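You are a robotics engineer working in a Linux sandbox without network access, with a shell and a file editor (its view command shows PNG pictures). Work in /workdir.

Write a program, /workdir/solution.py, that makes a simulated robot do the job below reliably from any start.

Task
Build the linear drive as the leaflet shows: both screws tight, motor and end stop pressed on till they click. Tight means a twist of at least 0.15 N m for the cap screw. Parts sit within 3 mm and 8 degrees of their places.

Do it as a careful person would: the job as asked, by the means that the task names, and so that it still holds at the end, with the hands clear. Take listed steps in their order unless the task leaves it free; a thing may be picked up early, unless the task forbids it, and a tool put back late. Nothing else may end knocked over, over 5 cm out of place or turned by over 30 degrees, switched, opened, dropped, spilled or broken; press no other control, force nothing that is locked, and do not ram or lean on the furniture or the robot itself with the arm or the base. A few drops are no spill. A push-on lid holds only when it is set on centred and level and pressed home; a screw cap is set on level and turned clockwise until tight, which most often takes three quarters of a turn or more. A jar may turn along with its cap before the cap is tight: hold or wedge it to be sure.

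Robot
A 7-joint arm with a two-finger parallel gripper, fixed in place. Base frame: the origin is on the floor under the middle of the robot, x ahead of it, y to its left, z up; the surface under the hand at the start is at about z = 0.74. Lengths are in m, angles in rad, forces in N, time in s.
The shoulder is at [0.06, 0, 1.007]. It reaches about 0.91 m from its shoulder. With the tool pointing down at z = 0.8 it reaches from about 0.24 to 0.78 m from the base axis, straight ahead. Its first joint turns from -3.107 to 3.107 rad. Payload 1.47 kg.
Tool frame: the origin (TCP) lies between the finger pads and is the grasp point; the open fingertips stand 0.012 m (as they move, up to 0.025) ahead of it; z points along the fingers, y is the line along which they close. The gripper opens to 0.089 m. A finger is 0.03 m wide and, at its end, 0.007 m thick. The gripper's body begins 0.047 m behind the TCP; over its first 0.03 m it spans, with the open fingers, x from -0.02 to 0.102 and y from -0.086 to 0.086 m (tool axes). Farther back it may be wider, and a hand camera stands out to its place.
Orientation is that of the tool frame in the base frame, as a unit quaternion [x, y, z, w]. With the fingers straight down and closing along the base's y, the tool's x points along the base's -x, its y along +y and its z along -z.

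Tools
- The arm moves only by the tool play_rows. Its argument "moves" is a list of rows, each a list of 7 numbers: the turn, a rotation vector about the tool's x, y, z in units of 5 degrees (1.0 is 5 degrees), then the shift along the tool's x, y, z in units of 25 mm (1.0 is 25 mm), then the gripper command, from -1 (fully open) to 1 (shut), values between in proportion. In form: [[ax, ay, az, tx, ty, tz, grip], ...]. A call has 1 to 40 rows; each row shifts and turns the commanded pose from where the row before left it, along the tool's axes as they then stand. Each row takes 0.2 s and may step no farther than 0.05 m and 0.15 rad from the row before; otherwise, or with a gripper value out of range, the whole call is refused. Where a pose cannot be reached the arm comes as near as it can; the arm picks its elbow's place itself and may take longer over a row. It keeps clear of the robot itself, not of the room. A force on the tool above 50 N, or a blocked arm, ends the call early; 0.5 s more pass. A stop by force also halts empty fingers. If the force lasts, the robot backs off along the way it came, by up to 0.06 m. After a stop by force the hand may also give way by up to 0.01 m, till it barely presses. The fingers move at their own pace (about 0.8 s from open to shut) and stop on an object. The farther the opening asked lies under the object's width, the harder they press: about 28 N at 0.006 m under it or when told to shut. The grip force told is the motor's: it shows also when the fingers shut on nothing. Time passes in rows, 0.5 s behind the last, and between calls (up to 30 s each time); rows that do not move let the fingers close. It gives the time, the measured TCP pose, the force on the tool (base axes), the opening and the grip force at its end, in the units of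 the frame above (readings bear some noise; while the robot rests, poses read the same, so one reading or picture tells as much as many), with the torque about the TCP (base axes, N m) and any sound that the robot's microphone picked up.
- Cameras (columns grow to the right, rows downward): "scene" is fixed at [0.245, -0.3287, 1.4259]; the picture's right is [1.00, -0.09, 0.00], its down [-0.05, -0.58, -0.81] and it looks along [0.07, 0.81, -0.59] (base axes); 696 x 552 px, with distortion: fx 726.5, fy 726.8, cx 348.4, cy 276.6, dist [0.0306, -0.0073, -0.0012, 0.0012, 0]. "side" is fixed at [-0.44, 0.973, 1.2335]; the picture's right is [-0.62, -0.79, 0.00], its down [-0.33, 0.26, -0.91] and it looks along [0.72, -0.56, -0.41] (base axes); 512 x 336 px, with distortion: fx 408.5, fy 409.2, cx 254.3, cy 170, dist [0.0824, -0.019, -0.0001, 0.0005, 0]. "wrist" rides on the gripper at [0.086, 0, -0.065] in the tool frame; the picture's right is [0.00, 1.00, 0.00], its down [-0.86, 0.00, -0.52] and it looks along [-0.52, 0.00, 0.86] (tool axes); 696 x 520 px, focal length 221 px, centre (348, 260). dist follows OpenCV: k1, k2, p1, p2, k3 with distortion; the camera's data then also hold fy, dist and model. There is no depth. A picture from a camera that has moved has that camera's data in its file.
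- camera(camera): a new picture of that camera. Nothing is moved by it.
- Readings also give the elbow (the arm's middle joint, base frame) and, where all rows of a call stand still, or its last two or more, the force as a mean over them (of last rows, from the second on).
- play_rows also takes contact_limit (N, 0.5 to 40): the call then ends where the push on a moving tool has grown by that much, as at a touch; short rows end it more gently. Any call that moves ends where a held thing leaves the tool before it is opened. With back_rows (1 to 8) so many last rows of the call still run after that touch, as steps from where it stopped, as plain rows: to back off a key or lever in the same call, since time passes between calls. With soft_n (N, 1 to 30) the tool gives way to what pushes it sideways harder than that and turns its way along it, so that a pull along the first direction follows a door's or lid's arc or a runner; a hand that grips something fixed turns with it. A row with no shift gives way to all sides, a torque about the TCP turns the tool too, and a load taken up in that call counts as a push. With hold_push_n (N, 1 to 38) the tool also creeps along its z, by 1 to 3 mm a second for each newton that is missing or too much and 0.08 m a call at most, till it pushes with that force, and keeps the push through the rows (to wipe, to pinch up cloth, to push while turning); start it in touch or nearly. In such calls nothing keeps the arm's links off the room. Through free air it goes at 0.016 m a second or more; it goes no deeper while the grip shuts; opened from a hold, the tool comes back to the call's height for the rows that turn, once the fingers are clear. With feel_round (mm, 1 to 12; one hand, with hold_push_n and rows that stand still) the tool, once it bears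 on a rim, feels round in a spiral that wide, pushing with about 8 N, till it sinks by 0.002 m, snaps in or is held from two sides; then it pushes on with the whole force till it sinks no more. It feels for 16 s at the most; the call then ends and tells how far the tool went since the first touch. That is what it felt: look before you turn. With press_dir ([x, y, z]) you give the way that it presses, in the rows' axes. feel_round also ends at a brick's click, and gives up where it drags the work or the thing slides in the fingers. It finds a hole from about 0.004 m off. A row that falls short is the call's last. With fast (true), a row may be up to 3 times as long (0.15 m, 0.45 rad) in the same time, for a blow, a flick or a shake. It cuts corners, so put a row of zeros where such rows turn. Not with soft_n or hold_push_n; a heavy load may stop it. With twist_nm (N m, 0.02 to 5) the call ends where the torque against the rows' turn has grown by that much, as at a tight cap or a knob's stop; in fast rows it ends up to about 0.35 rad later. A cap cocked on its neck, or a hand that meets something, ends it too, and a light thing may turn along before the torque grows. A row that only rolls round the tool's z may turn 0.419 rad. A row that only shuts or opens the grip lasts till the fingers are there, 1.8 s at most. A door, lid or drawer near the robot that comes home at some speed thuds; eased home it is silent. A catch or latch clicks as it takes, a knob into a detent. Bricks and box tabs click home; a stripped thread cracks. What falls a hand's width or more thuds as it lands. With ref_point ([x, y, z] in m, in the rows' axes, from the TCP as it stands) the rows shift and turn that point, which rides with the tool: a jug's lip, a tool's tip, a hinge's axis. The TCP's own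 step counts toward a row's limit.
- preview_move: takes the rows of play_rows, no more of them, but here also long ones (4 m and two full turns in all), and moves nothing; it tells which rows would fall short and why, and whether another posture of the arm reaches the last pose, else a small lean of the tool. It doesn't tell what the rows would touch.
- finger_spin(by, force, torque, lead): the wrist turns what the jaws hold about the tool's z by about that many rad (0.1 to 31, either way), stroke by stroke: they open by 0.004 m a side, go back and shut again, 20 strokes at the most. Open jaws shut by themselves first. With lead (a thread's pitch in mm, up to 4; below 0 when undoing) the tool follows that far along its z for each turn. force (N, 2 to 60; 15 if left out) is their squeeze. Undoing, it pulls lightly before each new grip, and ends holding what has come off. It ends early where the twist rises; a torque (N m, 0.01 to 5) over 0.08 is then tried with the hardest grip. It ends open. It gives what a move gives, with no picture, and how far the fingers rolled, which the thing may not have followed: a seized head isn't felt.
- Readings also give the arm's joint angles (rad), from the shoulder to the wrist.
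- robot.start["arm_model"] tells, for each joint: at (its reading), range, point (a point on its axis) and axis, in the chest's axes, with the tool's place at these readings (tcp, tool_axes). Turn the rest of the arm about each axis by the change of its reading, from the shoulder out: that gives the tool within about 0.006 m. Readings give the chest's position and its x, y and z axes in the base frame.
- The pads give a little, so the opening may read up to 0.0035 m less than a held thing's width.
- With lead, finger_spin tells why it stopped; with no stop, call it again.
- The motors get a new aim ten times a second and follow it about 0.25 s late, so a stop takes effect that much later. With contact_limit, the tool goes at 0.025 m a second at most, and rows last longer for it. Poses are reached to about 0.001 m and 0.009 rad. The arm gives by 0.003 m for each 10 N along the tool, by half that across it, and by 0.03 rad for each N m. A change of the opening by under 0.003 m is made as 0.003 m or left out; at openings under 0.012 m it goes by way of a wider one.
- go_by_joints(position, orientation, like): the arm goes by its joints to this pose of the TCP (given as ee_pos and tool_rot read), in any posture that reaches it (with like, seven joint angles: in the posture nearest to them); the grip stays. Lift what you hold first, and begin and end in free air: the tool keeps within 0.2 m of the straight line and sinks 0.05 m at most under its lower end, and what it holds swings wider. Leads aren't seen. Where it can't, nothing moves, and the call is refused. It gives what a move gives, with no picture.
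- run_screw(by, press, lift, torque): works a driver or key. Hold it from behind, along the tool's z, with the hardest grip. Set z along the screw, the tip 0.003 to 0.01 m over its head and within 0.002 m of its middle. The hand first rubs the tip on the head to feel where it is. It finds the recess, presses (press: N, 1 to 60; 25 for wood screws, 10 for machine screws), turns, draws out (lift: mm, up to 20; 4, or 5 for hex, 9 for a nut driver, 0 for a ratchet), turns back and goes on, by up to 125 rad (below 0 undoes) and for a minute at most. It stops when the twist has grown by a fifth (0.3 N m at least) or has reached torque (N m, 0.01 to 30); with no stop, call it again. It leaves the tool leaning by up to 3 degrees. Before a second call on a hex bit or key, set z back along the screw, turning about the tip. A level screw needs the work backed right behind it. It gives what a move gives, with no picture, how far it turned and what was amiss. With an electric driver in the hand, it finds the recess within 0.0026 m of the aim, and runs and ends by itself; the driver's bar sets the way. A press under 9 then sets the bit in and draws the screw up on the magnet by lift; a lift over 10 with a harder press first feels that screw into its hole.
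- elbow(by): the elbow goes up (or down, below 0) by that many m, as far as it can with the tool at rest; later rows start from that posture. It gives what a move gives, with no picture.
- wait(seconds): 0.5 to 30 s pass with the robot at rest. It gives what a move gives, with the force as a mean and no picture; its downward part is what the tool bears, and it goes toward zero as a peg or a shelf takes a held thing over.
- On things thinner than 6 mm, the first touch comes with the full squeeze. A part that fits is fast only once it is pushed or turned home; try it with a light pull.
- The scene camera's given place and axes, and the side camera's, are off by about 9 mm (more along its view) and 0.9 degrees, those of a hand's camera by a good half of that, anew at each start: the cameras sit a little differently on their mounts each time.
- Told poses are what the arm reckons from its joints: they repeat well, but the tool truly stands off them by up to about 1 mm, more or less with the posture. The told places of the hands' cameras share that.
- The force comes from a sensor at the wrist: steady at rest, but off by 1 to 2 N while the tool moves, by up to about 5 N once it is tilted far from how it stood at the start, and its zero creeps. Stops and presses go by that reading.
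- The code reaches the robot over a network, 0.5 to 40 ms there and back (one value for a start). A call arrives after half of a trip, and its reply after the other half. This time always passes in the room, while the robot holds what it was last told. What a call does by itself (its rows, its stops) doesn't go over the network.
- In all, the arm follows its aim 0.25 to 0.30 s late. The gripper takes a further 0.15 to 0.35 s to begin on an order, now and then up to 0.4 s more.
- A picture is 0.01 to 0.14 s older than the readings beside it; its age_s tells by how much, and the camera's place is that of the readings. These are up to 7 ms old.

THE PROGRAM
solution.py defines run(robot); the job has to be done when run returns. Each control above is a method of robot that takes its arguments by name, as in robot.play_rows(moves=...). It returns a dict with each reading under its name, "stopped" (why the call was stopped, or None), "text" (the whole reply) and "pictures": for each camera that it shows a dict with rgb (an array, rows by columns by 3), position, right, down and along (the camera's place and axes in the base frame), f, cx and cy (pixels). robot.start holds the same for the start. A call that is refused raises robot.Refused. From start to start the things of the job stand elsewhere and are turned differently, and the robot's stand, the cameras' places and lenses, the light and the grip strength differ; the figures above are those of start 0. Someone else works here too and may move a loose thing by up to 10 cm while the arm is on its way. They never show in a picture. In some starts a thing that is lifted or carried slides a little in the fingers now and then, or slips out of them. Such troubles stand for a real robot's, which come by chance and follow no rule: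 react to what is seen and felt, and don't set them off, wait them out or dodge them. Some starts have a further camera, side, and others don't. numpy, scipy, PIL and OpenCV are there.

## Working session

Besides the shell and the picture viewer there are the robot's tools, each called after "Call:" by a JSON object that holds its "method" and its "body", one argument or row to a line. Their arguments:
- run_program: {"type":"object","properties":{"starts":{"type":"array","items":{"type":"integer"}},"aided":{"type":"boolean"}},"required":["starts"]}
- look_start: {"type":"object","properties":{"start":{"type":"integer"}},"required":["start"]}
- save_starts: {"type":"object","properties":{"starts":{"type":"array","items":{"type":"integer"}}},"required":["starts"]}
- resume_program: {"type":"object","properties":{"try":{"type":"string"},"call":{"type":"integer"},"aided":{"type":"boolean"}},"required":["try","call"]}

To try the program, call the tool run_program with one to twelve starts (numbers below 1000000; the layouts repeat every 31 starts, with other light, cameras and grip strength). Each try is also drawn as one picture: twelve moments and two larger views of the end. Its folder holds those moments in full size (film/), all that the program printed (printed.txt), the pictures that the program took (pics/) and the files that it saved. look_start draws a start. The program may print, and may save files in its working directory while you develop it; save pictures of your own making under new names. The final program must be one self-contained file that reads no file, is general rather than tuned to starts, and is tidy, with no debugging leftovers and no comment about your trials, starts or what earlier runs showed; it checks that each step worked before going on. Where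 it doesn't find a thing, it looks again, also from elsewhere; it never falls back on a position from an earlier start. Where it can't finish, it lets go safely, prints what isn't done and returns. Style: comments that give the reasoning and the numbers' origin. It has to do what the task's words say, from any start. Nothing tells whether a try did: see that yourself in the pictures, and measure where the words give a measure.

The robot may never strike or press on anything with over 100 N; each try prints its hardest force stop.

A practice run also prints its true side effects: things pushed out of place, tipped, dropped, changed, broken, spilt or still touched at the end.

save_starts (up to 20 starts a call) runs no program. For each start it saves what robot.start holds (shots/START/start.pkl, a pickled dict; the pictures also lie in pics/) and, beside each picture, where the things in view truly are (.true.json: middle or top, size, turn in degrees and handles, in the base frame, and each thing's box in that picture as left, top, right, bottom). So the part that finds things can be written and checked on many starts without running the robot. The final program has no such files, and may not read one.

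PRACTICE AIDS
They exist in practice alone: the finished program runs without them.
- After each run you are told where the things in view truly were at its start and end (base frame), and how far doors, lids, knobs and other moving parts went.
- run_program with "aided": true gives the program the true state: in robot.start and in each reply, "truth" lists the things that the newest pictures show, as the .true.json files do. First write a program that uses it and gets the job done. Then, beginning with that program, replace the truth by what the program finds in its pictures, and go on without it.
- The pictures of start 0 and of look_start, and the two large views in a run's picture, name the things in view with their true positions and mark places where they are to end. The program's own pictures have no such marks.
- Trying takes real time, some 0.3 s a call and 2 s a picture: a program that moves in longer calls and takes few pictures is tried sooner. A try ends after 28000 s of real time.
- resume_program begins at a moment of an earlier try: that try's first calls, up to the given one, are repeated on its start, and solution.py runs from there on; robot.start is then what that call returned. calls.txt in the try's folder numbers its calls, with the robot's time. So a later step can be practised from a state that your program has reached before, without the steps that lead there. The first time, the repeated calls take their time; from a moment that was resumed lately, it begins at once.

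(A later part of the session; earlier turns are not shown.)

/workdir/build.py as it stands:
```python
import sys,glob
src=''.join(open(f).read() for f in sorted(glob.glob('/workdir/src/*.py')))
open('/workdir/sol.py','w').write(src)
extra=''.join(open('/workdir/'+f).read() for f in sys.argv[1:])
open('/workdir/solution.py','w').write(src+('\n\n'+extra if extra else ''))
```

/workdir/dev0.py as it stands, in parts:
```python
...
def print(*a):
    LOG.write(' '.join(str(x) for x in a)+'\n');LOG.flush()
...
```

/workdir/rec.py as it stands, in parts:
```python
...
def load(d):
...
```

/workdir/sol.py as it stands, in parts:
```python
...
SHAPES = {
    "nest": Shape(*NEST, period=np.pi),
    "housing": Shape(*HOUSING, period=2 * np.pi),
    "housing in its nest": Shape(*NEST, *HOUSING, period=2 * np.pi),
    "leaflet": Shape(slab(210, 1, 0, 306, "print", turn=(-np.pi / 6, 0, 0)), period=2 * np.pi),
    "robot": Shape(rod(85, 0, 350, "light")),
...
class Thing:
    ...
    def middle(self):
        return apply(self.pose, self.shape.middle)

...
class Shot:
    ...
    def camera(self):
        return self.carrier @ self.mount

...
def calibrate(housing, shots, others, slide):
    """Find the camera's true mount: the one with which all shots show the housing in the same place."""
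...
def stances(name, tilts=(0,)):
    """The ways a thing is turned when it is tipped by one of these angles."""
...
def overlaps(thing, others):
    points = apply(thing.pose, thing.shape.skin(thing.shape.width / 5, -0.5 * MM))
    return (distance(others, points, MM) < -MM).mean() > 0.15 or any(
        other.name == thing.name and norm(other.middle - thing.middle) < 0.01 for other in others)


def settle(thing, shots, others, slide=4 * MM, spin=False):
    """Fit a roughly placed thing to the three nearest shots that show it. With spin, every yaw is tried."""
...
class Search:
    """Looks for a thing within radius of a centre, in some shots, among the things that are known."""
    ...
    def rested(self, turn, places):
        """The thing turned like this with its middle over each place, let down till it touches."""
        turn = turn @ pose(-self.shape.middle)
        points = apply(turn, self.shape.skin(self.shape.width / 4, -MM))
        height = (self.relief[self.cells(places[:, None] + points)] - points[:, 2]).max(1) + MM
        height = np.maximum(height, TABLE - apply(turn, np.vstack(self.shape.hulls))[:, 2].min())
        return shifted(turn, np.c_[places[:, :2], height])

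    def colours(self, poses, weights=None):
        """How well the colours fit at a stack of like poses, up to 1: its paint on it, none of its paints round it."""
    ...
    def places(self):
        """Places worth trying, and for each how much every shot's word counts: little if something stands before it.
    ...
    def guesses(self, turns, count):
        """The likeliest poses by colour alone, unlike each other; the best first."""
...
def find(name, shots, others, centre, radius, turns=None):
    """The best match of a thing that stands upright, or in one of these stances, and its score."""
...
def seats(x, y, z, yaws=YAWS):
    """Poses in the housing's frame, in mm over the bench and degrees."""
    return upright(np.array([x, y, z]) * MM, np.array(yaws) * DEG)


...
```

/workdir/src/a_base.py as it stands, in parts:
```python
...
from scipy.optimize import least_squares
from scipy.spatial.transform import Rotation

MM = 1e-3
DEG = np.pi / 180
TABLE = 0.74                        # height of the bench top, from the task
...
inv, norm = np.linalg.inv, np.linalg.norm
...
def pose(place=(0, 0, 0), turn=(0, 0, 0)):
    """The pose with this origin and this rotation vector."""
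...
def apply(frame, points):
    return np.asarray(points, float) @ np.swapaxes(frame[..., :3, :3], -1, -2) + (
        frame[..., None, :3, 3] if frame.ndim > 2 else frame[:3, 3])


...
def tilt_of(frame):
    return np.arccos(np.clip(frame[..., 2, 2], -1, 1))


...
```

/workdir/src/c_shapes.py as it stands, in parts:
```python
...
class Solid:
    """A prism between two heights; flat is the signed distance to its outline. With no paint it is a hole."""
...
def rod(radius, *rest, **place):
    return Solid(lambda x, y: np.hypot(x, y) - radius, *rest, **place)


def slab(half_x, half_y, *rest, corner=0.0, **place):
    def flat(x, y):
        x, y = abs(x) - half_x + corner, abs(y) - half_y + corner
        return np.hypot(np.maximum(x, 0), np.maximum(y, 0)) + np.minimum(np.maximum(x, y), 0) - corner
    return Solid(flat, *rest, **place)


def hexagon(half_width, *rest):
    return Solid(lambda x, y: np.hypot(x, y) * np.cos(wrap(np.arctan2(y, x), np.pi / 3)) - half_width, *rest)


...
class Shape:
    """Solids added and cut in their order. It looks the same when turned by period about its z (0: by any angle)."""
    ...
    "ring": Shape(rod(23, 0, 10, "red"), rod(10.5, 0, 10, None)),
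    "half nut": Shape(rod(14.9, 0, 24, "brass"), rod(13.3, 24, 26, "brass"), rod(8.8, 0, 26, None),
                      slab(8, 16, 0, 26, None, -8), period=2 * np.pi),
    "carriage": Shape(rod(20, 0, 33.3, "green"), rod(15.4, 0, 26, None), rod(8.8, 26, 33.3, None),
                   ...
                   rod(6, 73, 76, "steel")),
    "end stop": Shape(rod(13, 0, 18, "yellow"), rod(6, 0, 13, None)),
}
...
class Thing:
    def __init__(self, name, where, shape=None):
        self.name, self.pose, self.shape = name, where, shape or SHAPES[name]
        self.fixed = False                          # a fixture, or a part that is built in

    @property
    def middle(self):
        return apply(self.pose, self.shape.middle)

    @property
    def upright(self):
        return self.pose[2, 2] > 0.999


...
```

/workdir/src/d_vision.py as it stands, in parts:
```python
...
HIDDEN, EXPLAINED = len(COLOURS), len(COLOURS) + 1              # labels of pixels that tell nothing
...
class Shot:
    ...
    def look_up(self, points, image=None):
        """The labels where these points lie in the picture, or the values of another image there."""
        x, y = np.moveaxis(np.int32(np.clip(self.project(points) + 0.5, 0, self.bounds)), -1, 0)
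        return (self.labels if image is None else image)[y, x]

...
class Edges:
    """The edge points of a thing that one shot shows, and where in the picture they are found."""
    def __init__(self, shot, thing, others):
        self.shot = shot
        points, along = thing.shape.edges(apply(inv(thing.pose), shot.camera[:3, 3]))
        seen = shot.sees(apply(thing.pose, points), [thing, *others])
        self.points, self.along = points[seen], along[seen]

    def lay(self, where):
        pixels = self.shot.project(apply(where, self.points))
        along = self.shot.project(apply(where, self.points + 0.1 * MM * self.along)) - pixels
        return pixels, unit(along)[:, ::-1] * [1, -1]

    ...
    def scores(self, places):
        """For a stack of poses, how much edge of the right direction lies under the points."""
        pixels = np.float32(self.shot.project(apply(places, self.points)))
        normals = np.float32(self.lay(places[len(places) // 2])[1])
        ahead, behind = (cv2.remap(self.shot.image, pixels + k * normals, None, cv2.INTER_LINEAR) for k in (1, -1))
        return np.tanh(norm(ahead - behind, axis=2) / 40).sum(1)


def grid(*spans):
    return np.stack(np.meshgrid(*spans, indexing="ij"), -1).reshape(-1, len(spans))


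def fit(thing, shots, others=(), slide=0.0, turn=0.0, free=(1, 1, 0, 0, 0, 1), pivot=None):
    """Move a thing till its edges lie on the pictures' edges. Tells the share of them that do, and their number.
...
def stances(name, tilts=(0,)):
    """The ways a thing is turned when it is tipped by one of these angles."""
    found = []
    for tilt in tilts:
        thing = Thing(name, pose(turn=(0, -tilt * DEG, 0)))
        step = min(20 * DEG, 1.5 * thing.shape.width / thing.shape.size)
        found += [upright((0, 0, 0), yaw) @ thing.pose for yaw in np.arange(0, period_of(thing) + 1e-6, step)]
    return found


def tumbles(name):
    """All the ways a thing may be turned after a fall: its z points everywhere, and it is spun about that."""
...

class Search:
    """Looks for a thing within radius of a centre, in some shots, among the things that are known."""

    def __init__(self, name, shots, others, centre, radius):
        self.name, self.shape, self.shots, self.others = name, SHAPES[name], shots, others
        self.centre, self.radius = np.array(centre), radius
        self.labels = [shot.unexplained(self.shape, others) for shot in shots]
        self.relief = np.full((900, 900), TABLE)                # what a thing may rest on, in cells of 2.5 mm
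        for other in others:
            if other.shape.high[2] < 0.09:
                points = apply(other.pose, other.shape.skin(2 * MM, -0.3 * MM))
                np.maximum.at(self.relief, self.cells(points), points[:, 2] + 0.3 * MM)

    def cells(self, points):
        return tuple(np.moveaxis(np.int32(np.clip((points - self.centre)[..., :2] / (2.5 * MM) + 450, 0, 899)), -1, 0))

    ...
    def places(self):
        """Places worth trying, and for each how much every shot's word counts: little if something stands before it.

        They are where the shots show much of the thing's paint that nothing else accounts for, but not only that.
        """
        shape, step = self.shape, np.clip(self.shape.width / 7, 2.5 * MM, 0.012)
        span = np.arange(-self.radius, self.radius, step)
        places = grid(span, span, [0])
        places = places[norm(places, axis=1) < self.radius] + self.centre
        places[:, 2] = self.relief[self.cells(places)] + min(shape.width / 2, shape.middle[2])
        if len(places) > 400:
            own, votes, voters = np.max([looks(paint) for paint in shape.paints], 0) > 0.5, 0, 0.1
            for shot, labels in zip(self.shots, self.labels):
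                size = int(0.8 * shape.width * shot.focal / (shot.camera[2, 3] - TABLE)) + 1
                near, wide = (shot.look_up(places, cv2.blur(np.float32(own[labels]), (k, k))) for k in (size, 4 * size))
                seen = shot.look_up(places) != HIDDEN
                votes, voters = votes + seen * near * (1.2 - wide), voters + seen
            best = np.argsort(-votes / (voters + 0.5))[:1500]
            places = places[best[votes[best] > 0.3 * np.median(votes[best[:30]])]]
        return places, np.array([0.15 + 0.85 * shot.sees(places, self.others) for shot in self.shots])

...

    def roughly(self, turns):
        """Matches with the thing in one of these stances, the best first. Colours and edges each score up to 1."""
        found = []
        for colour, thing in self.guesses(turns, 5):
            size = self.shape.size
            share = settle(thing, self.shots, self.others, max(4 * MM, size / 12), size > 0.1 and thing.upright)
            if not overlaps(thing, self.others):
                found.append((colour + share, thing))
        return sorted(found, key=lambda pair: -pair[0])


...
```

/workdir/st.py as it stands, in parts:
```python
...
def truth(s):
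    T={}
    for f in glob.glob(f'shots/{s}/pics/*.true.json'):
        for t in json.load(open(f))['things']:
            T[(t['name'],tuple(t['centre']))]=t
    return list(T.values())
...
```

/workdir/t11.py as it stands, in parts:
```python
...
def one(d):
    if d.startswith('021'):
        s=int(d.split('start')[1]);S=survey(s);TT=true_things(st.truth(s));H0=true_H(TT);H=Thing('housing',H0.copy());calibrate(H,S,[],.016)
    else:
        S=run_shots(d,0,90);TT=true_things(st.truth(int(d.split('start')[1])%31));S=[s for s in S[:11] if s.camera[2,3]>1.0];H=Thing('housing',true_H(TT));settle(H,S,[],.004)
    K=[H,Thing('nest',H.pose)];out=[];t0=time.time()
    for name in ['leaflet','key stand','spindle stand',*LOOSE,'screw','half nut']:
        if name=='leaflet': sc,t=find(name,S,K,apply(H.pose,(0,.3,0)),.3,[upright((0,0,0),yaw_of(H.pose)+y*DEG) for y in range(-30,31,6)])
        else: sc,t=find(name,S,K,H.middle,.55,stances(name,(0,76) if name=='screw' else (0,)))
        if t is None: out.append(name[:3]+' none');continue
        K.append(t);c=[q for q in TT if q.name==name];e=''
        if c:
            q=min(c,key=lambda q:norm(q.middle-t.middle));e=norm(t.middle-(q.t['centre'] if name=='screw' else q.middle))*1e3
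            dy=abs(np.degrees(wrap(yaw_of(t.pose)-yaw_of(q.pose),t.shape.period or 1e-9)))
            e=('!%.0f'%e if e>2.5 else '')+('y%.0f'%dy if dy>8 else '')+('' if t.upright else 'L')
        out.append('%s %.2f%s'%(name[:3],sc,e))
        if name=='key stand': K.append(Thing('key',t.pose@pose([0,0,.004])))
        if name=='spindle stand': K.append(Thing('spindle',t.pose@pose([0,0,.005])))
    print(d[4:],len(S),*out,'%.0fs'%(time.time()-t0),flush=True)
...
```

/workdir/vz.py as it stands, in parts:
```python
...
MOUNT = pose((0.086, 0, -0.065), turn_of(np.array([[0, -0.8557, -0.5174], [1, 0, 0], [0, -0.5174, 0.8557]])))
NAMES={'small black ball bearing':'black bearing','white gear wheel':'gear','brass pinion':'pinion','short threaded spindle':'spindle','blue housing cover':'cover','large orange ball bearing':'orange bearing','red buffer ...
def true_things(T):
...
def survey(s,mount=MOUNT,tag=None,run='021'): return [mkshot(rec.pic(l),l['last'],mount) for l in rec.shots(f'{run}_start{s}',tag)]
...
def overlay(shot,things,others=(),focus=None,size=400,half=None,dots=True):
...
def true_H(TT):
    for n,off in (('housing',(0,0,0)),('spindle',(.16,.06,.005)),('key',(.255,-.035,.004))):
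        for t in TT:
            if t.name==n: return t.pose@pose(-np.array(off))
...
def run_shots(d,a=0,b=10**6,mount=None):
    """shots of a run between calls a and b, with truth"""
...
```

View /workdir/v/a.png

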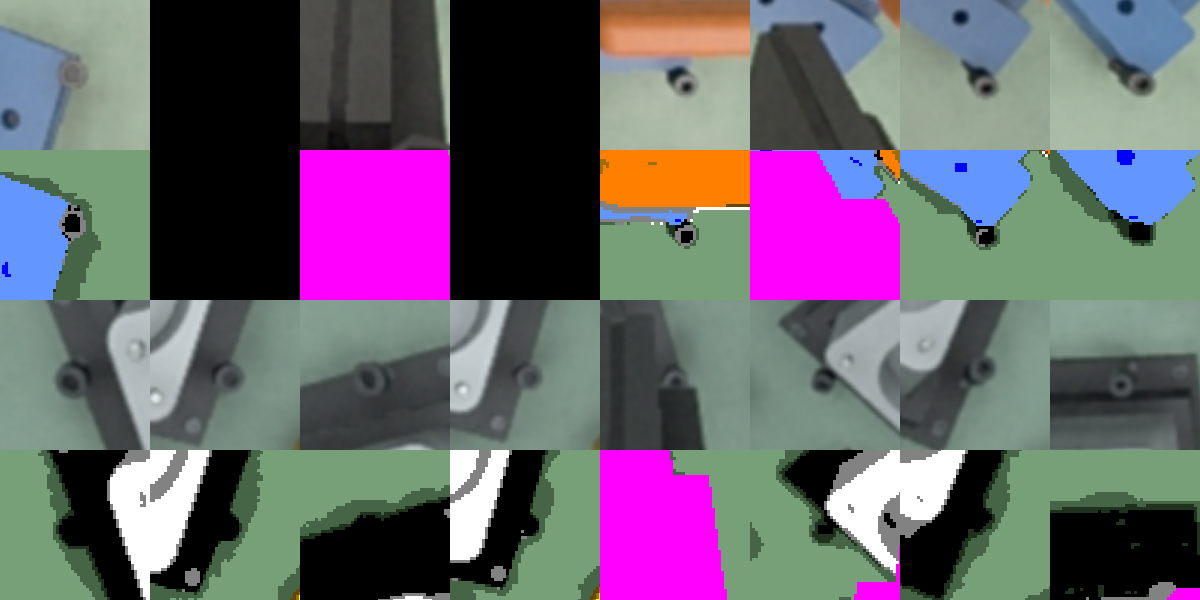

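```bash
cd /workdir; cat a.txt b.txt | tail -3; cat > t9.py <<'E'
from vz import *
for s in (22,30):
    S=survey(s);TT=true_things(st.truth(s));H0=true_H(TT);H=Thing('housing',H0.copy());calibrate(H,S,[],.016)
    K=[H,Thing('nest',H.pose)]
    for name in ('key stand','spindle stand'):
        t=find(name,S,K,H.middle,.55)[1];K.append(t);print(name,(inv(H0)@t.pose)[:3,3])
    t=max((t for t in TT if t.name=='screw'),key=lambda t:t.middle[2])
    K+=[q for q in TT if q is not t and q.name!='housing']
    Q=Search('screw',S,K,H.middle,.55);P,W=Q.places();d=norm((P-t.middle)[:,:2],axis=1)
    print(len(P),d.min(),d.argmin(),'true colour',Q.colours(t.pose[None]),'overlap',overlaps(t,K))
    R=Q.rested(np.eye(4),P[d<.004]) if d.min()<.004 else None
    if R is not None: print(R[:,2,3],Q.colours(R,W[:,d<.004]))
    print(settle(t,S,K),[(round(c,2),(g.middle-t.middle).round(3)) for c,g in Q.guesses(stances('screw',(0,76)),5)])
    if s==22:
        B=sorted(S,key=lambda q:norm(q.camera[:3,3]-K[2].middle))[:6]
        cv2.imwrite('v/a.png',np.hstack([overlay(q,[K[2],t],size=400) for q in B[:3]]))
E
python t9.py
```

```text
start19 11 lea 1.23 key 1.44 spi 1.40 cov 1.70 gea 1.49 mot 1.20 rin 1.43 car 1.34 end 1.41 pin 1.59 ora 1.58 bla 1.53 hal 1.51 hal 1.48 scr 1.30 scr 1.20 scr 0.80!89L hal 0.56!564y140 61s
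start3 11 lea 1.27 key 1.61 spi 1.57 cov 1.77 gea 1.54 mot 1.37 rin 1.49 car 1.58 end 1.40 pin 1.54 ora 1.34 bla 1.50 hal 1.59 hal 1.47 scr 1.39 scr 1.30 scr 0.72!294L hal 0.64!403y13 81s
start5 11 lea 1.28 key 1.58 spi 1.61 cov 1.73 gea 1.59 mot 1.33 rin 1.55 car 1.42 end 1.25 pin 1.58 ora 1.37 bla 1.60 hal 1.53 hal 1.45 scr 1.42 scr 1.39 scr 0.77!409L hal 0.53!337y20 73s
key stand [ 0.255 -0.036  0.   ]
spindle stand [0.16 0.06 0.  ]
1226 0.01060751875594765 1224 true colour [0.461] overlap False
0.7670158146489855 [(np.float64(0.38), array([-0.291, -0.01 , -0.01 ])), (np.float64(0.36), array([-0.289, -0.003, -0.01 ])), (np.float64(0.35), array([-0.376,  0.07 , -0.01 ])), (np.float64(0.35), array([0.001, 0.517, 0.012])), (np.float64(0.34), array([-0.006,  0.522,  0.013]))]
key stand [ 0.255 -0.036  0.   ]
spindle stand [0.16 0.06 0.  ]
1280 0.2790447776241285 970 true colour [0.467] overlap False
0.7574872344861129 [(np.float64(0.42), array([-0.262, -0.419, -0.009])), (np.float64(0.37), array([-0.299, -0.332, -0.009])), (np.float64(0.36), array([-0.262, -0.414, -0.009])), (np.float64(0.36), array([-0.477, -0.204, -0.009])), (np.float64(0.35), array([-0.307, -0.329, -0.009]))]
```

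View /workdir/v/a.png

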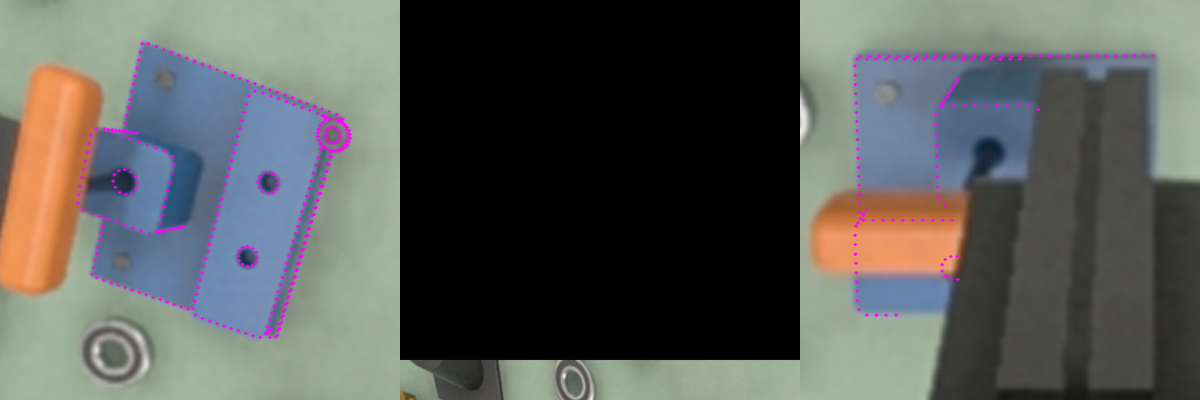

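```bash
cd /workdir; python - <<'E'
s=open('src/d_vision.py').read()
s=s.replace('''class Search:
    """Looks for a thing within radius of a centre, in some shots, among the things that are known."""

    def __init__(self, name, shots, others, centre, radius):
        self.name, self.shape, self.shots, self.others = name, SHAPES[name], shots, others
        self.centre, self.radius = np.array(centre), radius
''','''def bench_top(shots, centre):
    """The corners of the bench top: the hull of the widest patch of its plane that most shots show in its colour."""
    span = np.arange(-0.8, 0.8, 0.008)
    places = grid(span, span, [0]) + [*centre[:2], TABLE]
    labels = np.array([shot.look_up(places) for shot in shots])
    green = np.uint8((labels == 0).sum(0) > 0.6 * (labels != HIDDEN).sum(0)).reshape(len(span), -1)
    patches = cv2.connectedComponents(cv2.morphologyEx(green, cv2.MORPH_OPEN, np.ones((3, 3))))[1].ravel()
    return ConvexHull(places[patches == np.argmax(np.bincount(patches)[1:]) + 1, :2])


def inside(top, places):
    """How far places lie within the bench top's edge."""
    return -(places[..., :2] @ top.equations[:, :2].T + top.equations[:, 2]).max(-1)


class Search:
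    """Looks for a thing within radius of a centre, in some shots, among the known things and on the bench top."""

    def __init__(self, name, shots, others, centre, radius, top=None):
        self.name, self.shape, self.shots, self.others = name, SHAPES[name], shots, others
        self.centre, self.radius, self.top = np.array(centre), radius, top
''')
s=s.replace('''        places[:, 2] = self.relief[self.cells(places)] + min(shape.width / 2, shape.middle[2])
''','''        places = places[inside(self.top, places) > 0] if self.top else places
        places[:, 2] = self.relief[self.cells(places)] + min(shape.width / 2, shape.middle[2])
''')
a=s.index('    def roughly(')
s=s[:a]+'''    def roughly(self, turns=None):
        """Matches with the thing upright or in one of these stances, the best first; colours and edges score 1 each."""
        found, size = [], self.shape.size
        for colour, thing in self.guesses(turns or stances(self.name), 5):
            share = settle(thing, self.shots, self.others, max(4 * MM, size / 12), size > 0.1 and thing.upright)
            if not overlaps(thing, self.others):
                found.append((colour + share, thing))
        return sorted(found, key=lambda pair: -pair[0])

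    def polish(self, thing):
        """Shake a guess, ever more gently, toward where colours and edges fit best, then lay it on the edges."""
        dice = np.random.default_rng(0)
        spread = np.repeat([np.clip(self.shape.width / 12, 1.5 * MM, 4 * MM), 8 * DEG], 3)
        for size in (1, 0.8, 0.6, 0.4, 0.3):
            edges = [e for e in (Edges(shot, thing, self.others) for shot in self.shots) if len(e.points) > 5]
            shakes = dice.normal(size=(300, 6)) * spread * size * (np.arange(300) > 0)[:, None]
            poses = pose(thing.middle + shakes[:, :3], shakes[:, 3:]) @ pose(-thing.middle) @ thing.pose
            scores = self.colours(poses) + sum(e.scores(poses) / len(e.points) for e in edges) / len(self.shots)
            by = shakes[np.argsort(-scores)[:8]].mean(0)
            thing.pose = pose(thing.middle + by[:3], by[3:]) @ pose(-thing.middle) @ thing.pose
        return fit(thing, self.shots, self.others, free=(1,) * 6)

    def closely(self, seats=()):
        """The best match in near shots, however the thing is turned, and its score; it may be at one of the seats."""
        found = [(0, 0, None)]
        for thing in [Thing(self.name, seat) for seat in seats] + [t for _, t in self.guesses(tumbles(self.name), 10)]:
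            for flip in (np.eye(4), pose(2 * self.shape.middle * [0, 0, 1], (np.pi, 0, 0))):
                trial = Thing(self.name, thing.pose @ flip)
                share, count = self.polish(trial)
                score = share + self.colours(trial.pose[None])[0]
                if not overlaps(trial, self.others):
                    found.append((score + 0.3 * np.log1p(share * count), score, trial))
        return max(found, key=lambda match: match[0])[1:]
'''
open('src/d_vision.py','w').write(s)
s=open('src/a_base.py').read()
s=s.replace('from scipy.spatial.transform','from scipy.spatial import ConvexHull\nfrom scipy.spatial.transform')
open('src/a_base.py','w').write(s)
E
cat >> vz.py <<'E'
def find(name,S,K,c,r,turns=None,top=None):
    f=Search(name,S,K,c,r,top).roughly(turns)
    if not f: return 0,None
    if f[0][1].shape.size<.1: settle(f[0][1],S,K,2*MM,spin=f[0][1].upright)
    return f[0]
def drops(d):
    F=open(f'/workdir/runs/{d}/drops.pkl','rb');out=[]
    try:
        while 1: out.append(pickle.load(F))
    except EOFError: return out
E
python - <<'E'
s=open('/workdir/t11.py').read()
s=s.replace("K=[H,Thing('nest',H.pose)];","top=bench_top(S,H.middle);print(apply(inv(H.pose),np.c_[top.points[top.vertices],np.zeros(len(top.vertices))])[:,:2].round(2).tolist());K=[H,Thing('nest',H.pose)];").replace("else (0,)))","else (0,)),top)")
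open('/workdir/t11.py','w').write(s)
E
cat > t12.py <<'E'
# dropped parts: far search then close search
from vz import *
import sys,time
only=sys.argv[2].split(',') if len(sys.argv)>2 else None
for n in sys.argv[1].split(','):
    d=f'024_start{n}';D=drops(d);top=bench_top([s for s in run_shots(d,0,90)[:11]],[o[1] for o in D[0][6] if o[0]=='housing'][0][:3,3]);extra=[];ims=[]
    for name,n0,n1,start,c,mount,oth in D:
        if c['centre'][2]<.7: continue
        K=[Thing(a,b) for a,b,_ in oth]+extra;S=run_shots(d,n0,n1,mount);c0=np.array(c['centre']);t0=time.time()
        try: pk=pickle.load(open(f'v/d{n}_{n0}.pkl','rb'))
        except OSError: pk=None
        if only and name.replace(' ','') not in only:
            if pk is not None: extra.append(Thing(name,pk))
            continue
        f=Search(name,S[:2],K,start,.27,top).roughly(stances(name,(0,90,180)))
        rank=[i for i,(sc,t) in enumerate(f) if norm((t.middle-c0)[:2])<max(.015,t.shape.size/4)]
        t1=time.time();g=f[rank[0]][1].middle if rank else c0
        sc,t=Search(name,S[2:] or S,K,g,max(.015,SHAPES[name].size/4)).closely()
        if t is None: print(n,name,'none');continue
        e=norm(t.middle-c0)*1e3;tl=np.degrees(tilt_of(t.pose));dt=abs(tl-c['tilt'])
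        if name in('ring','black bearing','orange bearing'): dt=min(dt,abs(180-tl-c['tilt']))
        print(n,'%-14s'%name,'far',('#%d %.2f'%(rank[0],f[rank[0]][0])) if rank else 'MISS','(%.2f)'%(f[0][0] if f else 0),'close %d %.2f err %.1f tilt %.0f/%d'%(len(S)-2,sc,e,tl,c['tilt']),'%.0f+%.0fs'%(t1-t0,time.time()-t1),'BAD' if dt>6 or e>2.5 else '',flush=True)
        extra.append(t);pickle.dump(t.pose,open(f'v/d{n}_{n0}.pkl','wb'))
        if dt>6 or e>2.5: cv2.imwrite(f'v/bad{n}_{n0}.png',np.hstack([overlay(q,[t],K,size=250) for q in (S[2:] or S)]))
E
python build.py; (python t11.py 021_start{22,30} > a.txt 2>&1; python t12.py 33 >> a.txt 2>&1) &  timeout 560 python t12.py 31 > b.txt 2>&1; wait; cat a.txt b.txt
```

```text
[[-0.65, -0.26], [0.64, -0.26], [0.65, 0.38], [0.65, 0.4], [0.64, 0.44], [0.53, 0.45], [0.43, 0.45], [-0.62, 0.44], [-0.64, 0.43], [-0.65, -0.12]]
start22 12 lea 0.90 key 1.52 spi 1.55 cov 1.68 gea 1.58 mot 1.31 rin 1.49 car 1.38 end 1.28 pin 1.60 ora 1.47 bla 1.51 hal 1.57 hal 1.52 scr 1.41 scr 1.28 scr 0.57!291L hal none 73s
[[-0.63, -0.27], [0.63, -0.27], [0.64, -0.25], [0.65, 0.4], [0.64, 0.41], [0.63, 0.42], [0.38, 0.44], [0.08, 0.44], [0.0, 0.43], [-0.57, 0.29], [-0.59, 0.28], [-0.63, 0.25], [-0.64, 0.24], [-0.65, -0.25]]
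start30 12 lea 1.26 key 1.63 spi 1.58 cov 1.65 gea 1.61 mot 1.21 rin 1.48 car 1.37 end 1.26 pin 1.61 ora 1.44 bla 1.60 hal 1.50 hal 1.49 scr 1.51 scr 1.24 scr 0.61!289L hal 0.48!259y139 63s
33 half nut       far #0 1.33 (1.33) close 3 1.74 err 7.8 tilt 90/90 1+5s BAD
33 screw          far #0 1.28 (1.28) close 3 1.47 err 1.6 tilt 177/180 0+4s 
33 black bearing  far #0 1.57 (1.57) close 3 1.47 err 1.1 tilt 170/167 1+9s 
33 gear           far MISS (0.54) close 3 1.23 err 0.7 tilt 149/149 1+11s 
33 ring           far #0 1.35 (1.35) close 3 1.59 err 2.4 tilt 173/7 1+4s 
33 carriage       far #0 1.08 (1.08) close 3 1.39 err 1.3 tilt 90/90 1+9s 
33 end stop       far #0 1.46 (1.46) close 3 1.59 err 2.6 tilt 1/0 1+5s BAD
33 screw          far MISS (0.92) close 3 1.20 err 0.4 tilt 3/0 1+4s 
33 cover          far #0 1.05 (1.05) close 3 1.59 err 1.2 tilt 25/25 4+18s 
33 spindle        far #1 0.75 (0.77) close 3 0.98 err 8.0 tilt 111/112 5+9s BAD
33 orange bearing far #0 1.35 (1.35) close 3 1.54 err 0.4 tilt 171/10 1+7s 
31 half nut       far #0 1.30 (1.30) close 3 1.82 err 8.5 tilt 92/90 1+9s BAD
31 cover          far #0 1.48 (1.48) close 3 1.51 err 1.8 tilt 5/5 5+22s 
31 pinion         far #0 1.60 (1.60) close 3 1.86 err 1.3 tilt 0/0 1+11s 
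31 black bearing  far #0 1.58 (1.58) close 3 1.55 err 1.1 tilt 179/0 1+11s 
31 screw          far #0 1.25 (1.25) close 3 1.76 err 1.5 tilt 2/0 1+6s 
31 gear           far MISS (0.71) close 3 1.34 err 1.2 tilt 12/12 1+12s 
31 ring           far #0 1.43 (1.43) close 3 1.70 err 1.8 tilt 170/10 1+6s 
31 end stop       far #0 1.44 (1.44) close 3 1.68 err 2.3 tilt 2/0 1+7s 
31 carriage       far #0 1.47 (1.47) close 3 1.61 err 1.0 tilt 1/0 1+8s 
31 orange bearing far #0 1.24 (1.24) close 3 1.54 err 1.1 tilt 179/0 1+10s 
31 motor          far #0 1.53 (1.53) close 3 1.43 err 1.2 tilt 89/90 1+6s 
31 spindle        far #0 0.95 (0.95) close 3 0.92 err 34.2 tilt 83/91 2+7s BAD
31 key            far MISS (0.67) close 3 1.65 err 1.3 tilt 91/90 1+7s 
```

```bash
cd /workdir; python - <<'E'
s=open('src/c_shapes.py').read()
s=s.replace('''def hexagon(''','''def half_rod(radius, *rest):
    return Solid(lambda x, y: np.maximum(np.hypot(x + 7, y) - radius, -x - 7), *rest, x=7)


def hexagon(''')
s=s.replace('''Shape(rod(14.9, 0, 24, "brass"), rod(13.3, 24, 26, "brass"), rod(8.8, 0, 26, None),
                      slab(8, 16, 0, 26, None, -8), period=2 * np.pi),''','''Shape(half_rod(14.9, 0, 24, "brass"), half_rod(13.3, 24, 26, "brass"), rod(8.8, 0, 26, None),
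                      period=2 * np.pi),''')
open('src/c_shapes.py','w').write(s)
s=open('src/d_vision.py').read()
s=s.replace("thing = Thing(name, pose(turn=(0, -tilt * DEG, 0)))","thing = Thing(name, pose(turn=(tilt * DEG, 0, 0)))")
open('src/d_vision.py','w').write(s)
s=open('t12.py').read()
s=s.replace("'close %d %.2f err %.1f tilt %.0f/%d'%(len(S)-2,sc,e,tl,c['tilt'])","'close %d %.2f err %s tilt %.0f/%d'%(len(S)-2,sc,((t.middle-c0)*1e3).round(),tl,c['tilt'])").replace('e>2.5','e>3')
open('t12.py','w').write(s)
E
python build.py; (timeout 570 python t12.py 40,57 > a.txt 2>&1) &  timeout 570 python t12.py 48,52 > b.txt 2>&1; wait; cat a.txt b.txt
```

```text
40 half nut       far #0 1.27 (1.27) close 3 1.78 err [ 0. -0.  1.] tilt 90/90 1+7s 
40 motor          far #0 1.53 (1.53) close 3 1.56 err [ 0. -1. -0.] tilt 90/90 1+7s 
40 spindle        far MISS (1.01) close 3 1.16 err [-0.  0.  1.] tilt 118/116 2+9s 
40 orange bearing far #0 1.66 (1.66) close 3 1.45 err [ 0. -0. -1.] tilt 180/180 1+8s 
40 cover          far #0 1.31 (1.31) close 3 1.56 err [-0.  0. -1.] tilt 0/0 3+14s 
40 gear           far #0 1.61 (1.61) close 3 1.84 err [ 1. -0. -0.] tilt 4/4 1+6s 
40 screw          far #0 1.05 (1.05) close 3 1.26 err [ 0. -1. -1.] tilt 51/51 1+6s 
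40 end stop       far #0 1.38 (1.38) close 3 1.55 err [ 0.  0. -0.] tilt 89/90 1+6s 
40 black bearing  far #0 1.60 (1.60) close 3 1.53 err [ 0.  0. -1.] tilt 179/180 1+10s 
40 screw          far MISS (1.12) close 3 1.35 err [-0.  0. -0.] tilt 89/89 1+4s 
40 pinion         far #0 1.61 (1.61) close 3 1.68 err [ 0. -1. -0.] tilt 1/0 1+14s 
40 key            far MISS (0.95) close 3 1.34 err [ 2. -1.  2.] tilt 104/102 1+7s 
57 spindle        far MISS (1.02) close 3 0.70 err [ 29. -21.  11.] tilt 75/75 3+8s BAD
57 half nut       far #0 1.38 (1.38) close 3 1.38 err [-0. -1.  3.] tilt 104/90 1+10s BAD
57 ring           far #0 1.40 (1.40) close 3 1.57 err [ 1.  0. -1.] tilt 179/180 1+4s 
57 pinion         far #0 1.65 (1.65) close 3 1.82 err [-0.  0. -0.] tilt 1/0 1+14s 
57 black bearing  far #0 1.20 (1.20) close 3 1.32 err [-0.  1.  0.] tilt 151/31 1+11s 
57 half nut       far #0 1.61 (1.61) close 3 1.83 err [ 1.  0. -0.] tilt 179/180 1+10s 
57 gear           far #0 1.10 (1.10) close 3 1.60 err [ 0.  0. -0.] tilt 65/66 1+11s 
57 screw          far #0 1.44 (1.44) close 3 1.78 err [ 0.  1. -0.] tilt 2/0 1+4s 
57 end stop       far #0 1.47 (1.47) close 3 1.85 err [ 0.  2. -1.] tilt 10/180 0+5s BAD
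57 motor          far #0 1.44 (1.44) close 3 1.60 err [1. 1. 0.] tilt 91/90 1+6s 
57 screw          far #0 1.37 (1.37) close 3 1.58 err [ 1.  1. -2.] tilt 77/75 1+4s 
57 orange bearing far #0 1.55 (1.55) close 3 1.58 err [-0.  1. -1.] tilt 179/0 0+9s 
48 screw          far MISS (1.12) close 3 1.20 err [ 0.  0. -0.] tilt 77/76 1+7s 
48 spindle        far #0 1.08 (1.08) close 3 1.23 err [ 1.  0. -0.] tilt 0/0 2+11s 
48 ring           far #0 1.55 (1.55) close 3 1.67 err [ 0.  0. -1.] tilt 179/180 1+6s 
48 orange bearing far #0 1.27 (1.27) close 3 1.14 err [ 1.  0. -0.] tilt 8/0 1+12s BAD
48 gear           far #0 0.96 (0.96) close 3 1.71 err [0. 0. 0.] tilt 46/47 1+11s 
48 pinion         far #0 1.18 (1.18) close 3 1.68 err [ 0. -0. -0.] tilt 131/131 1+10s 
48 end stop       far #0 1.02 (1.02) close 3 1.64 err [ 0. -0. -3.] tilt 1/0 1+6s 
48 screw          far MISS (0.89) close 3 0.97 err [-3. -3. 12.] tilt 166/76 1+5s BAD
48 key            far #0 1.05 (1.05) close 3 0.88 err [-14.  -2.  24.] tilt 118/87 1+6s BAD
48 half nut       far #0 1.30 (1.30) close 3 1.85 err [0. 1. 1.] tilt 90/90 1+6s 
52 screw          far #0 1.41 (1.41) close 3 1.62 err [ 1.  0. -1.] tilt 77/76 1+5s 
52 black bearing  far #0 1.32 (1.32) close 3 1.27 err [ 1.  0. -0.] tilt 179/0 1+9s 
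52 spindle        far #0 0.92 (0.92) close 3 1.08 err [-1.  1. -4.] tilt 93/91 2+7s BAD
52 cover          far #0 1.18 (1.18) close 3 1.70 err [ 0.  0. -1.] tilt 20/20 3+19s 
52 gear           far #0 1.53 (1.53) close 3 1.84 err [  0.  -0. -11.] tilt 180/0 1+6s BAD
52 pinion         far MISS (1.19) close 3 0.83 err [ 1. -6. -2.] tilt 46/32 1+11s BAD
52 screw          far MISS (1.06) close 3 1.19 err [ 0. -0. -1.] tilt 73/76 1+6s 
52 ring           far #0 1.62 (1.62) close 3 1.69 err [-0.  0. -0.] tilt 176/0 0+4s 
52 key            far #0 1.23 (1.23) close 3 1.45 err [-0.  0.  0.] tilt 89/95 1+6s BAD
52 carriage       far #0 1.27 (1.27) close 3 1.39 err [-0. -0. -1.] tilt 178/180 1+9s 
52 end stop       far #0 1.23 (1.23) close 3 1.62 err [0. 1. 1.] tilt 88/90 1+8s 
52 motor          far #0 1.49 (1.49) close 3 1.65 err [ 0. -0.  0.] tilt 90/90 1+9s 
```

```bash
cd /workdir; ls v/bad*; python - <<'E'
import cv2,glob,numpy as np
F=sorted(glob.glob('/workdir/v/bad*'))
I=[cv2.imread(f) for f in F]
for i,f in zip(I,F): cv2.putText(i,f[11:-4],(2,14),0,.5,(0,0,255),1)
I=[cv2.resize(i,(600,200),interpolation=cv2.INTER_AREA) for i in I]
if len(I)%2: I.append(I[0]*0)
cv2.imwrite('/workdir/v/a.png',np.vstack([np.hstack(I[k:k+2]) for k in range(0,len(I),2)]))
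E
```

```text
v/bad31_524.png
v/bad31_98.png
v/bad33_102.png
v/bad33_327.png
v/bad33_440.png
v/bad48_212.png
v/bad48_352.png
v/bad48_385.png
v/bad52_181.png
v/bad52_249.png
v/bad52_287.png
v/bad52_400.png
v/bad57_101.png
v/bad57_135.png
v/bad57_403.png
```

View /workdir/v/a.png

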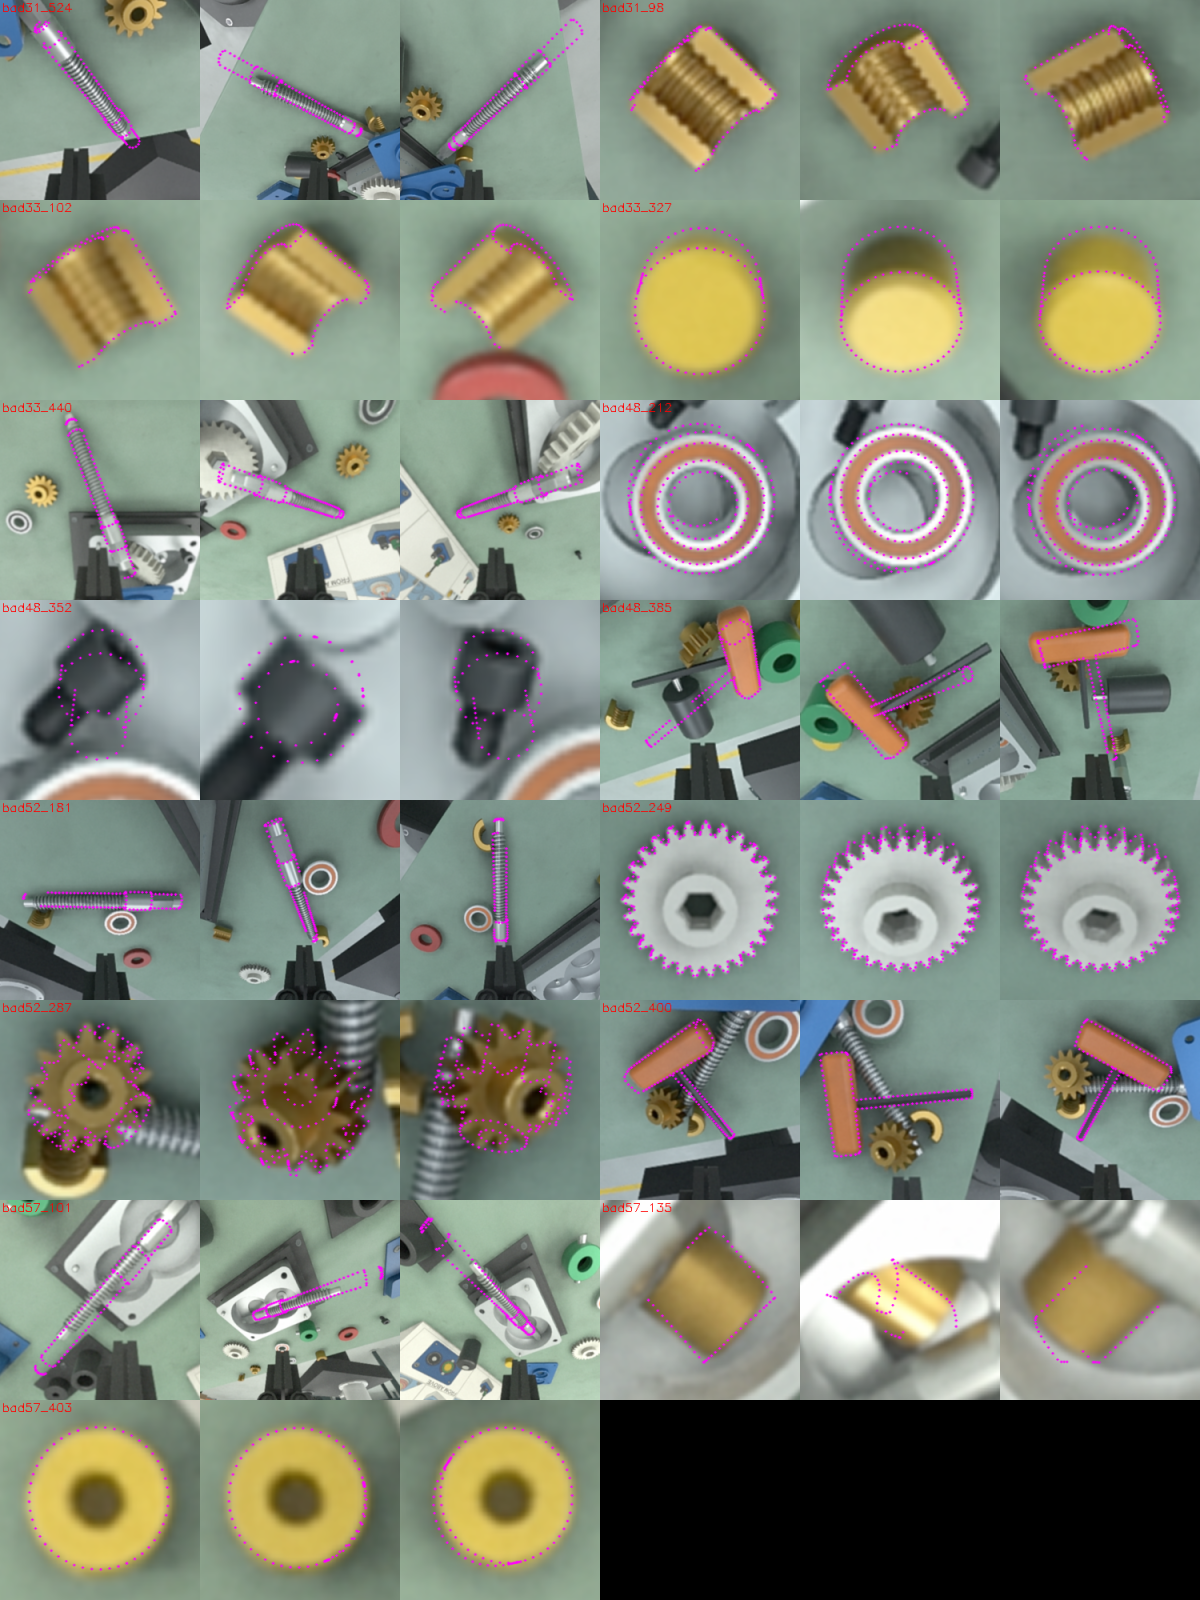

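```bash
cd /workdir; python - <<'E'
s=open('src/c_shapes.py').read()
s=s.replace('rod(6, 0, 13, None))','rod(4.8, 0, 13, None))')
s=s.replace('''    @property
    def upright(self):''','''    @property
    def bottom(self):
        return apply(self.pose, np.vstack(self.shape.hulls))[:, 2].min()

    @property
    def upright(self):''')
open('src/c_shapes.py','w').write(s)
s=open('src/d_vision.py').read()
a=s.index('    def polish(');b=s.index('    def closely(')
s=s[:a]+'''    def polish(self, thing):
        """Shake a guess, keep the shakes that fit colours and edges best, and so on; then lay it on the edges."""
        shape, dice, start = self.shape, np.random.default_rng(0), thing.pose @ pose(self.shape.middle)
        shift = np.clip(shape.width / 12, 1.5 * MM, 4 * MM) + (shape.high - shape.low - shape.width).clip(0) / 12
        mean, spread = np.zeros(6), np.diag(np.r_[shift, np.full(3, 7 * DEG)] ** 2)
        for _ in range(14 if shape.size > 0.1 else 6):
            edges = [e for e in (Edges(shot, thing, self.others) for shot in self.shots) if len(e.points) > 5]
            shakes = np.vstack([mean, dice.multivariate_normal(mean, spread, 300)])
            poses = start @ pose(shakes[:, :3], shakes[:, 3:]) @ pose(-shape.middle)
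            scores = self.colours(poses) + sum(e.scores(poses) / len(e.points) for e in edges) / len(self.shots)
            best = shakes[np.argsort(-scores)[:20]]
            mean, spread = best.mean(0), 0.25 * spread + 0.75 * (best - mean).T @ (best - mean) / 20
            thing.pose = start @ pose(mean[:3], mean[3:]) @ pose(-shape.middle)
        return fit(thing, self.shots, self.others, free=(1,) * 6)

'''+s[b:]
s=s.replace('''                if not overlaps(trial, self.others):
                    found.append((score''','''                if trial.bottom > TABLE - 4 * MM and not overlaps(trial, self.others):
                    found.append((score''')
s=s.replace("normals = np.float32(self.lay(places[len(places) // 2])[1])","normals = np.float32(self.normals)")
s=s.replace('''        self.points, self.along = points[seen], along[seen]
''','''        self.points, self.along = points[seen], along[seen]
        self.normals = self.lay(thing.pose)[1]
''')
s=s.replace("pose(2 * self.shape.middle * [0, 0, 1], (np.pi, 0, 0))","pose(2 * self.shape.middle * [0, 0, 1], (np.pi, 0, 0))")
open('src/d_vision.py','w').write(s)
s=open('t12.py').read()
s=s.replace("max(.015,SHAPES[name].size/4)).closely()","max(.015,SHAPES[name].size/3)).closely()").replace("max(.015,t.shape.size/4)]","max(.015,t.shape.size/3)]")
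s=s.replace("        t1=time.time();","        if not rank or rank[0]: print('    far:',[(round(float(sc),2),((t.middle-c0)*1e3).round().tolist()) for sc,t in f]);cv2.imwrite(f'v/far{n}_{n0}.png',np.hstack([overlay(q,[x[1] for x in f]+K,focus=Thing(name,pose(c0)),size=300,half=120,dots=True) for q in S[:2]]))\n        t1=time.time();")
open('t12.py','w').write(s)
E
rm v/bad*; python build.py; (timeout 570 python t12.py 40,57,31 spindle,key,screw,endstop > a.txt 2>&1) &  timeout 570 python t12.py 48,52,33 spindle,key,screw,gear,pinion > b.txt 2>&1; wait; cat a.txt b.txt
```

```text
    far: [(1.01, [102.0, 152.0, -34.0]), (0.98, [70.0, 203.0, -34.0]), (0.98, [86.0, 177.0, -34.0]), (0.8, [-87.0, -318.0, -34.0]), (0.8, [-67.0, -338.0, -34.0])]
40 spindle        far MISS (1.01) close 3 1.27 err [ 0.  0. -1.] tilt 116/116 4+20s 
40 screw          far #0 1.05 (1.05) close 3 1.26 err [ 0. -1. -1.] tilt 52/51 1+6s 
40 end stop       far #0 1.36 (1.36) close 3 1.56 err [-1. -0. -1.] tilt 93/90 0+5s 
    far: [(1.12, [153.0, 69.0, 20.0]), (1.12, [182.0, 77.0, 30.0]), (1.04, [190.0, 80.0, 26.0]), (1.03, [186.0, 82.0, 30.0]), (1.02, [185.0, 74.0, 26.0])]
40 screw          far MISS (1.12) close 3 1.33 err [-0.  0. -1.] tilt 88/89 1+5s 
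    far: [(0.95, [-39.0, -8.0, 47.0]), (0.84, [-31.0, 7.0, 17.0]), (0.83, [-48.0, -10.0, 17.0]), (0.77, [-53.0, -30.0, 2.0]), (0.77, [-25.0, 21.0, 47.0])]
40 key            far #1 0.84 (0.95) close 3 1.41 err [ 2. -0. -0.] tilt 101/102 2+13s 
    far: [(1.02, [7.0, 295.0, -36.0]), (1.01, [46.0, 249.0, -36.0]), (1.0, [-11.0, 316.0, -36.0]), (0.99, [26.0, 272.0, -36.0]), (0.98, [26.0, 272.0, -36.0])]
57 spindle        far MISS (1.02) close 3 0.99 err [-10.  12.  -4.] tilt 75/75 4+13s BAD
57 screw          far #0 1.44 (1.44) close 3 1.80 err [ 0.  1. -0.] tilt 2/0 1+6s 
57 end stop       far #0 1.51 (1.51) close 3 1.81 err [ 1.  2. -1.] tilt 170/180 1+7s BAD
57 screw          far #0 1.37 (1.37) close 3 1.60 err [ 1.  1. -2.] tilt 77/75 1+6s 
31 screw          far #0 1.19 (1.19) close 3 1.77 err [-1. -0.  0.] tilt 2/0 1+5s 
31 end stop       far #0 1.35 (1.35) close 3 1.68 err [-1.  0. -2.] tilt 1/0 0+6s 
31 spindle        far #0 0.94 (0.94) close 3 0.49 err [19. 24. 61.] tilt 132/91 2+15s BAD
31 key            far #0 1.06 (1.06) close 3 1.64 err [-1.  1. -1.] tilt 91/90 1+14s 
    far: [(1.02, [-140.0, 269.0, -6.0]), (1.01, [-138.0, 264.0, -6.0]), (1.0, [-140.0, 268.0, -6.0]), (0.89, [-149.0, 88.0, 14.0])]
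48 screw          far MISS (1.02) close 3 1.19 err [ 0. -0. -0.] tilt 77/76 2+6s 
48 spindle        far #0 1.08 (1.08) close 3 1.22 err [ 1.  0. -1.] tilt 0/0 2+16s 
48 gear           far #0 0.96 (0.96) close 3 1.71 err [1. 0. 0.] tilt 46/47 1+18s 
48 pinion         far #0 1.17 (1.17) close 3 1.71 err [ 0. -0. -0.] tilt 131/131 1+12s 
    far: [(0.89, [71.0, -10.0, -12.0]), (0.85, [71.0, -10.0, -14.0]), (0.83, [64.0, -12.0, -14.0]), (0.83, [64.0, -12.0, -11.0]), (0.81, [71.0, -10.0, -14.0])]
48 screw          far MISS (0.89) close 3 0.98 err [-3. -3. 12.] tilt 166/76 2+6s BAD
48 key            far #0 1.06 (1.06) close 3 1.38 err [ 1.  2. -0.] tilt 86/87 1+13s 
52 screw          far #0 1.41 (1.41) close 3 1.62 err [ 1.  0. -1.] tilt 76/76 1+6s 
52 spindle none
52 gear           far #0 1.53 (1.53) close 3 1.80 err [0. 0. 0.] tilt 0/0 1+11s 
    far: [(1.19, [119.0, 54.0, -2.0]), (1.12, [119.0, 53.0, -2.0]), (1.1, [119.0, 63.0, -2.0]), (1.09, [119.0, 55.0, -2.0]), (1.0, [124.0, 59.0, -2.0])]
52 pinion         far MISS (1.19) close 3 0.94 err [-2. -1.  0.] tilt 26/32 2+12s 
    far: [(1.05, [-4.0, 244.0, 12.0]), (1.03, [-5.0, 239.0, 12.0]), (1.01, [-10.0, 239.0, 12.0]), (0.96, [-5.0, 240.0, 16.0]), (0.9, [-4.0, 244.0, 12.0])]
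52 screw          far MISS (1.05) close 3 1.18 err [ 0. -0. -1.] tilt 74/76 1+6s 
52 key            far #0 1.15 (1.15) close 3 1.46 err [-0.  0.  1.] tilt 91/95 1+14s 
33 screw          far #0 1.31 (1.31) close 3 1.47 err [-0. -0. -2.] tilt 178/180 1+6s 
    far: [(0.55, [84.0, 206.0, 1.0]), (0.54, [15.0, 264.0, 1.0]), (0.53, [-17.0, 290.0, 1.0]), (0.5, [133.0, 223.0, 1.0]), (0.49, [109.0, 174.0, 1.0])]
33 gear           far MISS (0.55) close 3 1.12 err [-5. -2.  9.] tilt 31/149 2+15s BAD
    far: [(0.88, [93.0, 13.0, -42.0]), (0.87, [92.0, 13.0, -42.0]), (0.84, [91.0, 12.0, -38.0]), (0.77, [96.0, 14.0, -42.0]), (0.75, [93.0, 13.0, -42.0])]
33 screw          far MISS (0.88) close 3 1.20 err [ 0. -0. -1.] tilt 4/0 1+6s 
    far: [(1.03, [-5.0, 166.0, -27.0]), (1.03, [-5.0, 166.0, -27.0]), (1.02, [-5.0, 166.0, -27.0]), (1.01, [16.0, 146.0, -27.0]), (0.99, [16.0, 146.0, -27.0])]
33 spindle        far MISS (1.03) close 3 1.11 err [ 0.  0. -0.] tilt 112/112 4+17s 
```

```bash
cd /workdir; python - <<'E'
import cv2,glob,numpy as np
F=sorted(glob.glob('/workdir/v/far*_*.png'));print(F)
I=[cv2.imread(f) for f in F]
for i,f in zip(I,F): cv2.putText(i,f[11:-4],(2,14),0,.5,(0,0,255),1)
if len(I)%2: I.append(I[0]*0)
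cv2.imwrite('/workdir/v/a.png',np.vstack([np.hstack(I[k:k+2]) for k in range(0,len(I),2)]))
E
```

```text
['/workdir/v/far33_209.png', '/workdir/v/far33_360.png', '/workdir/v/far33_440.png', '/workdir/v/far40_176.png', '/workdir/v/far40_455.png', '/workdir/v/far40_528.png', '/workdir/v/far48_100.png', '/workdir/v/far48_352.png', '/workdir/v/far52_287.png', '/workdir/v/far52_324.png', '/workdir/v/far57_101.png']
```

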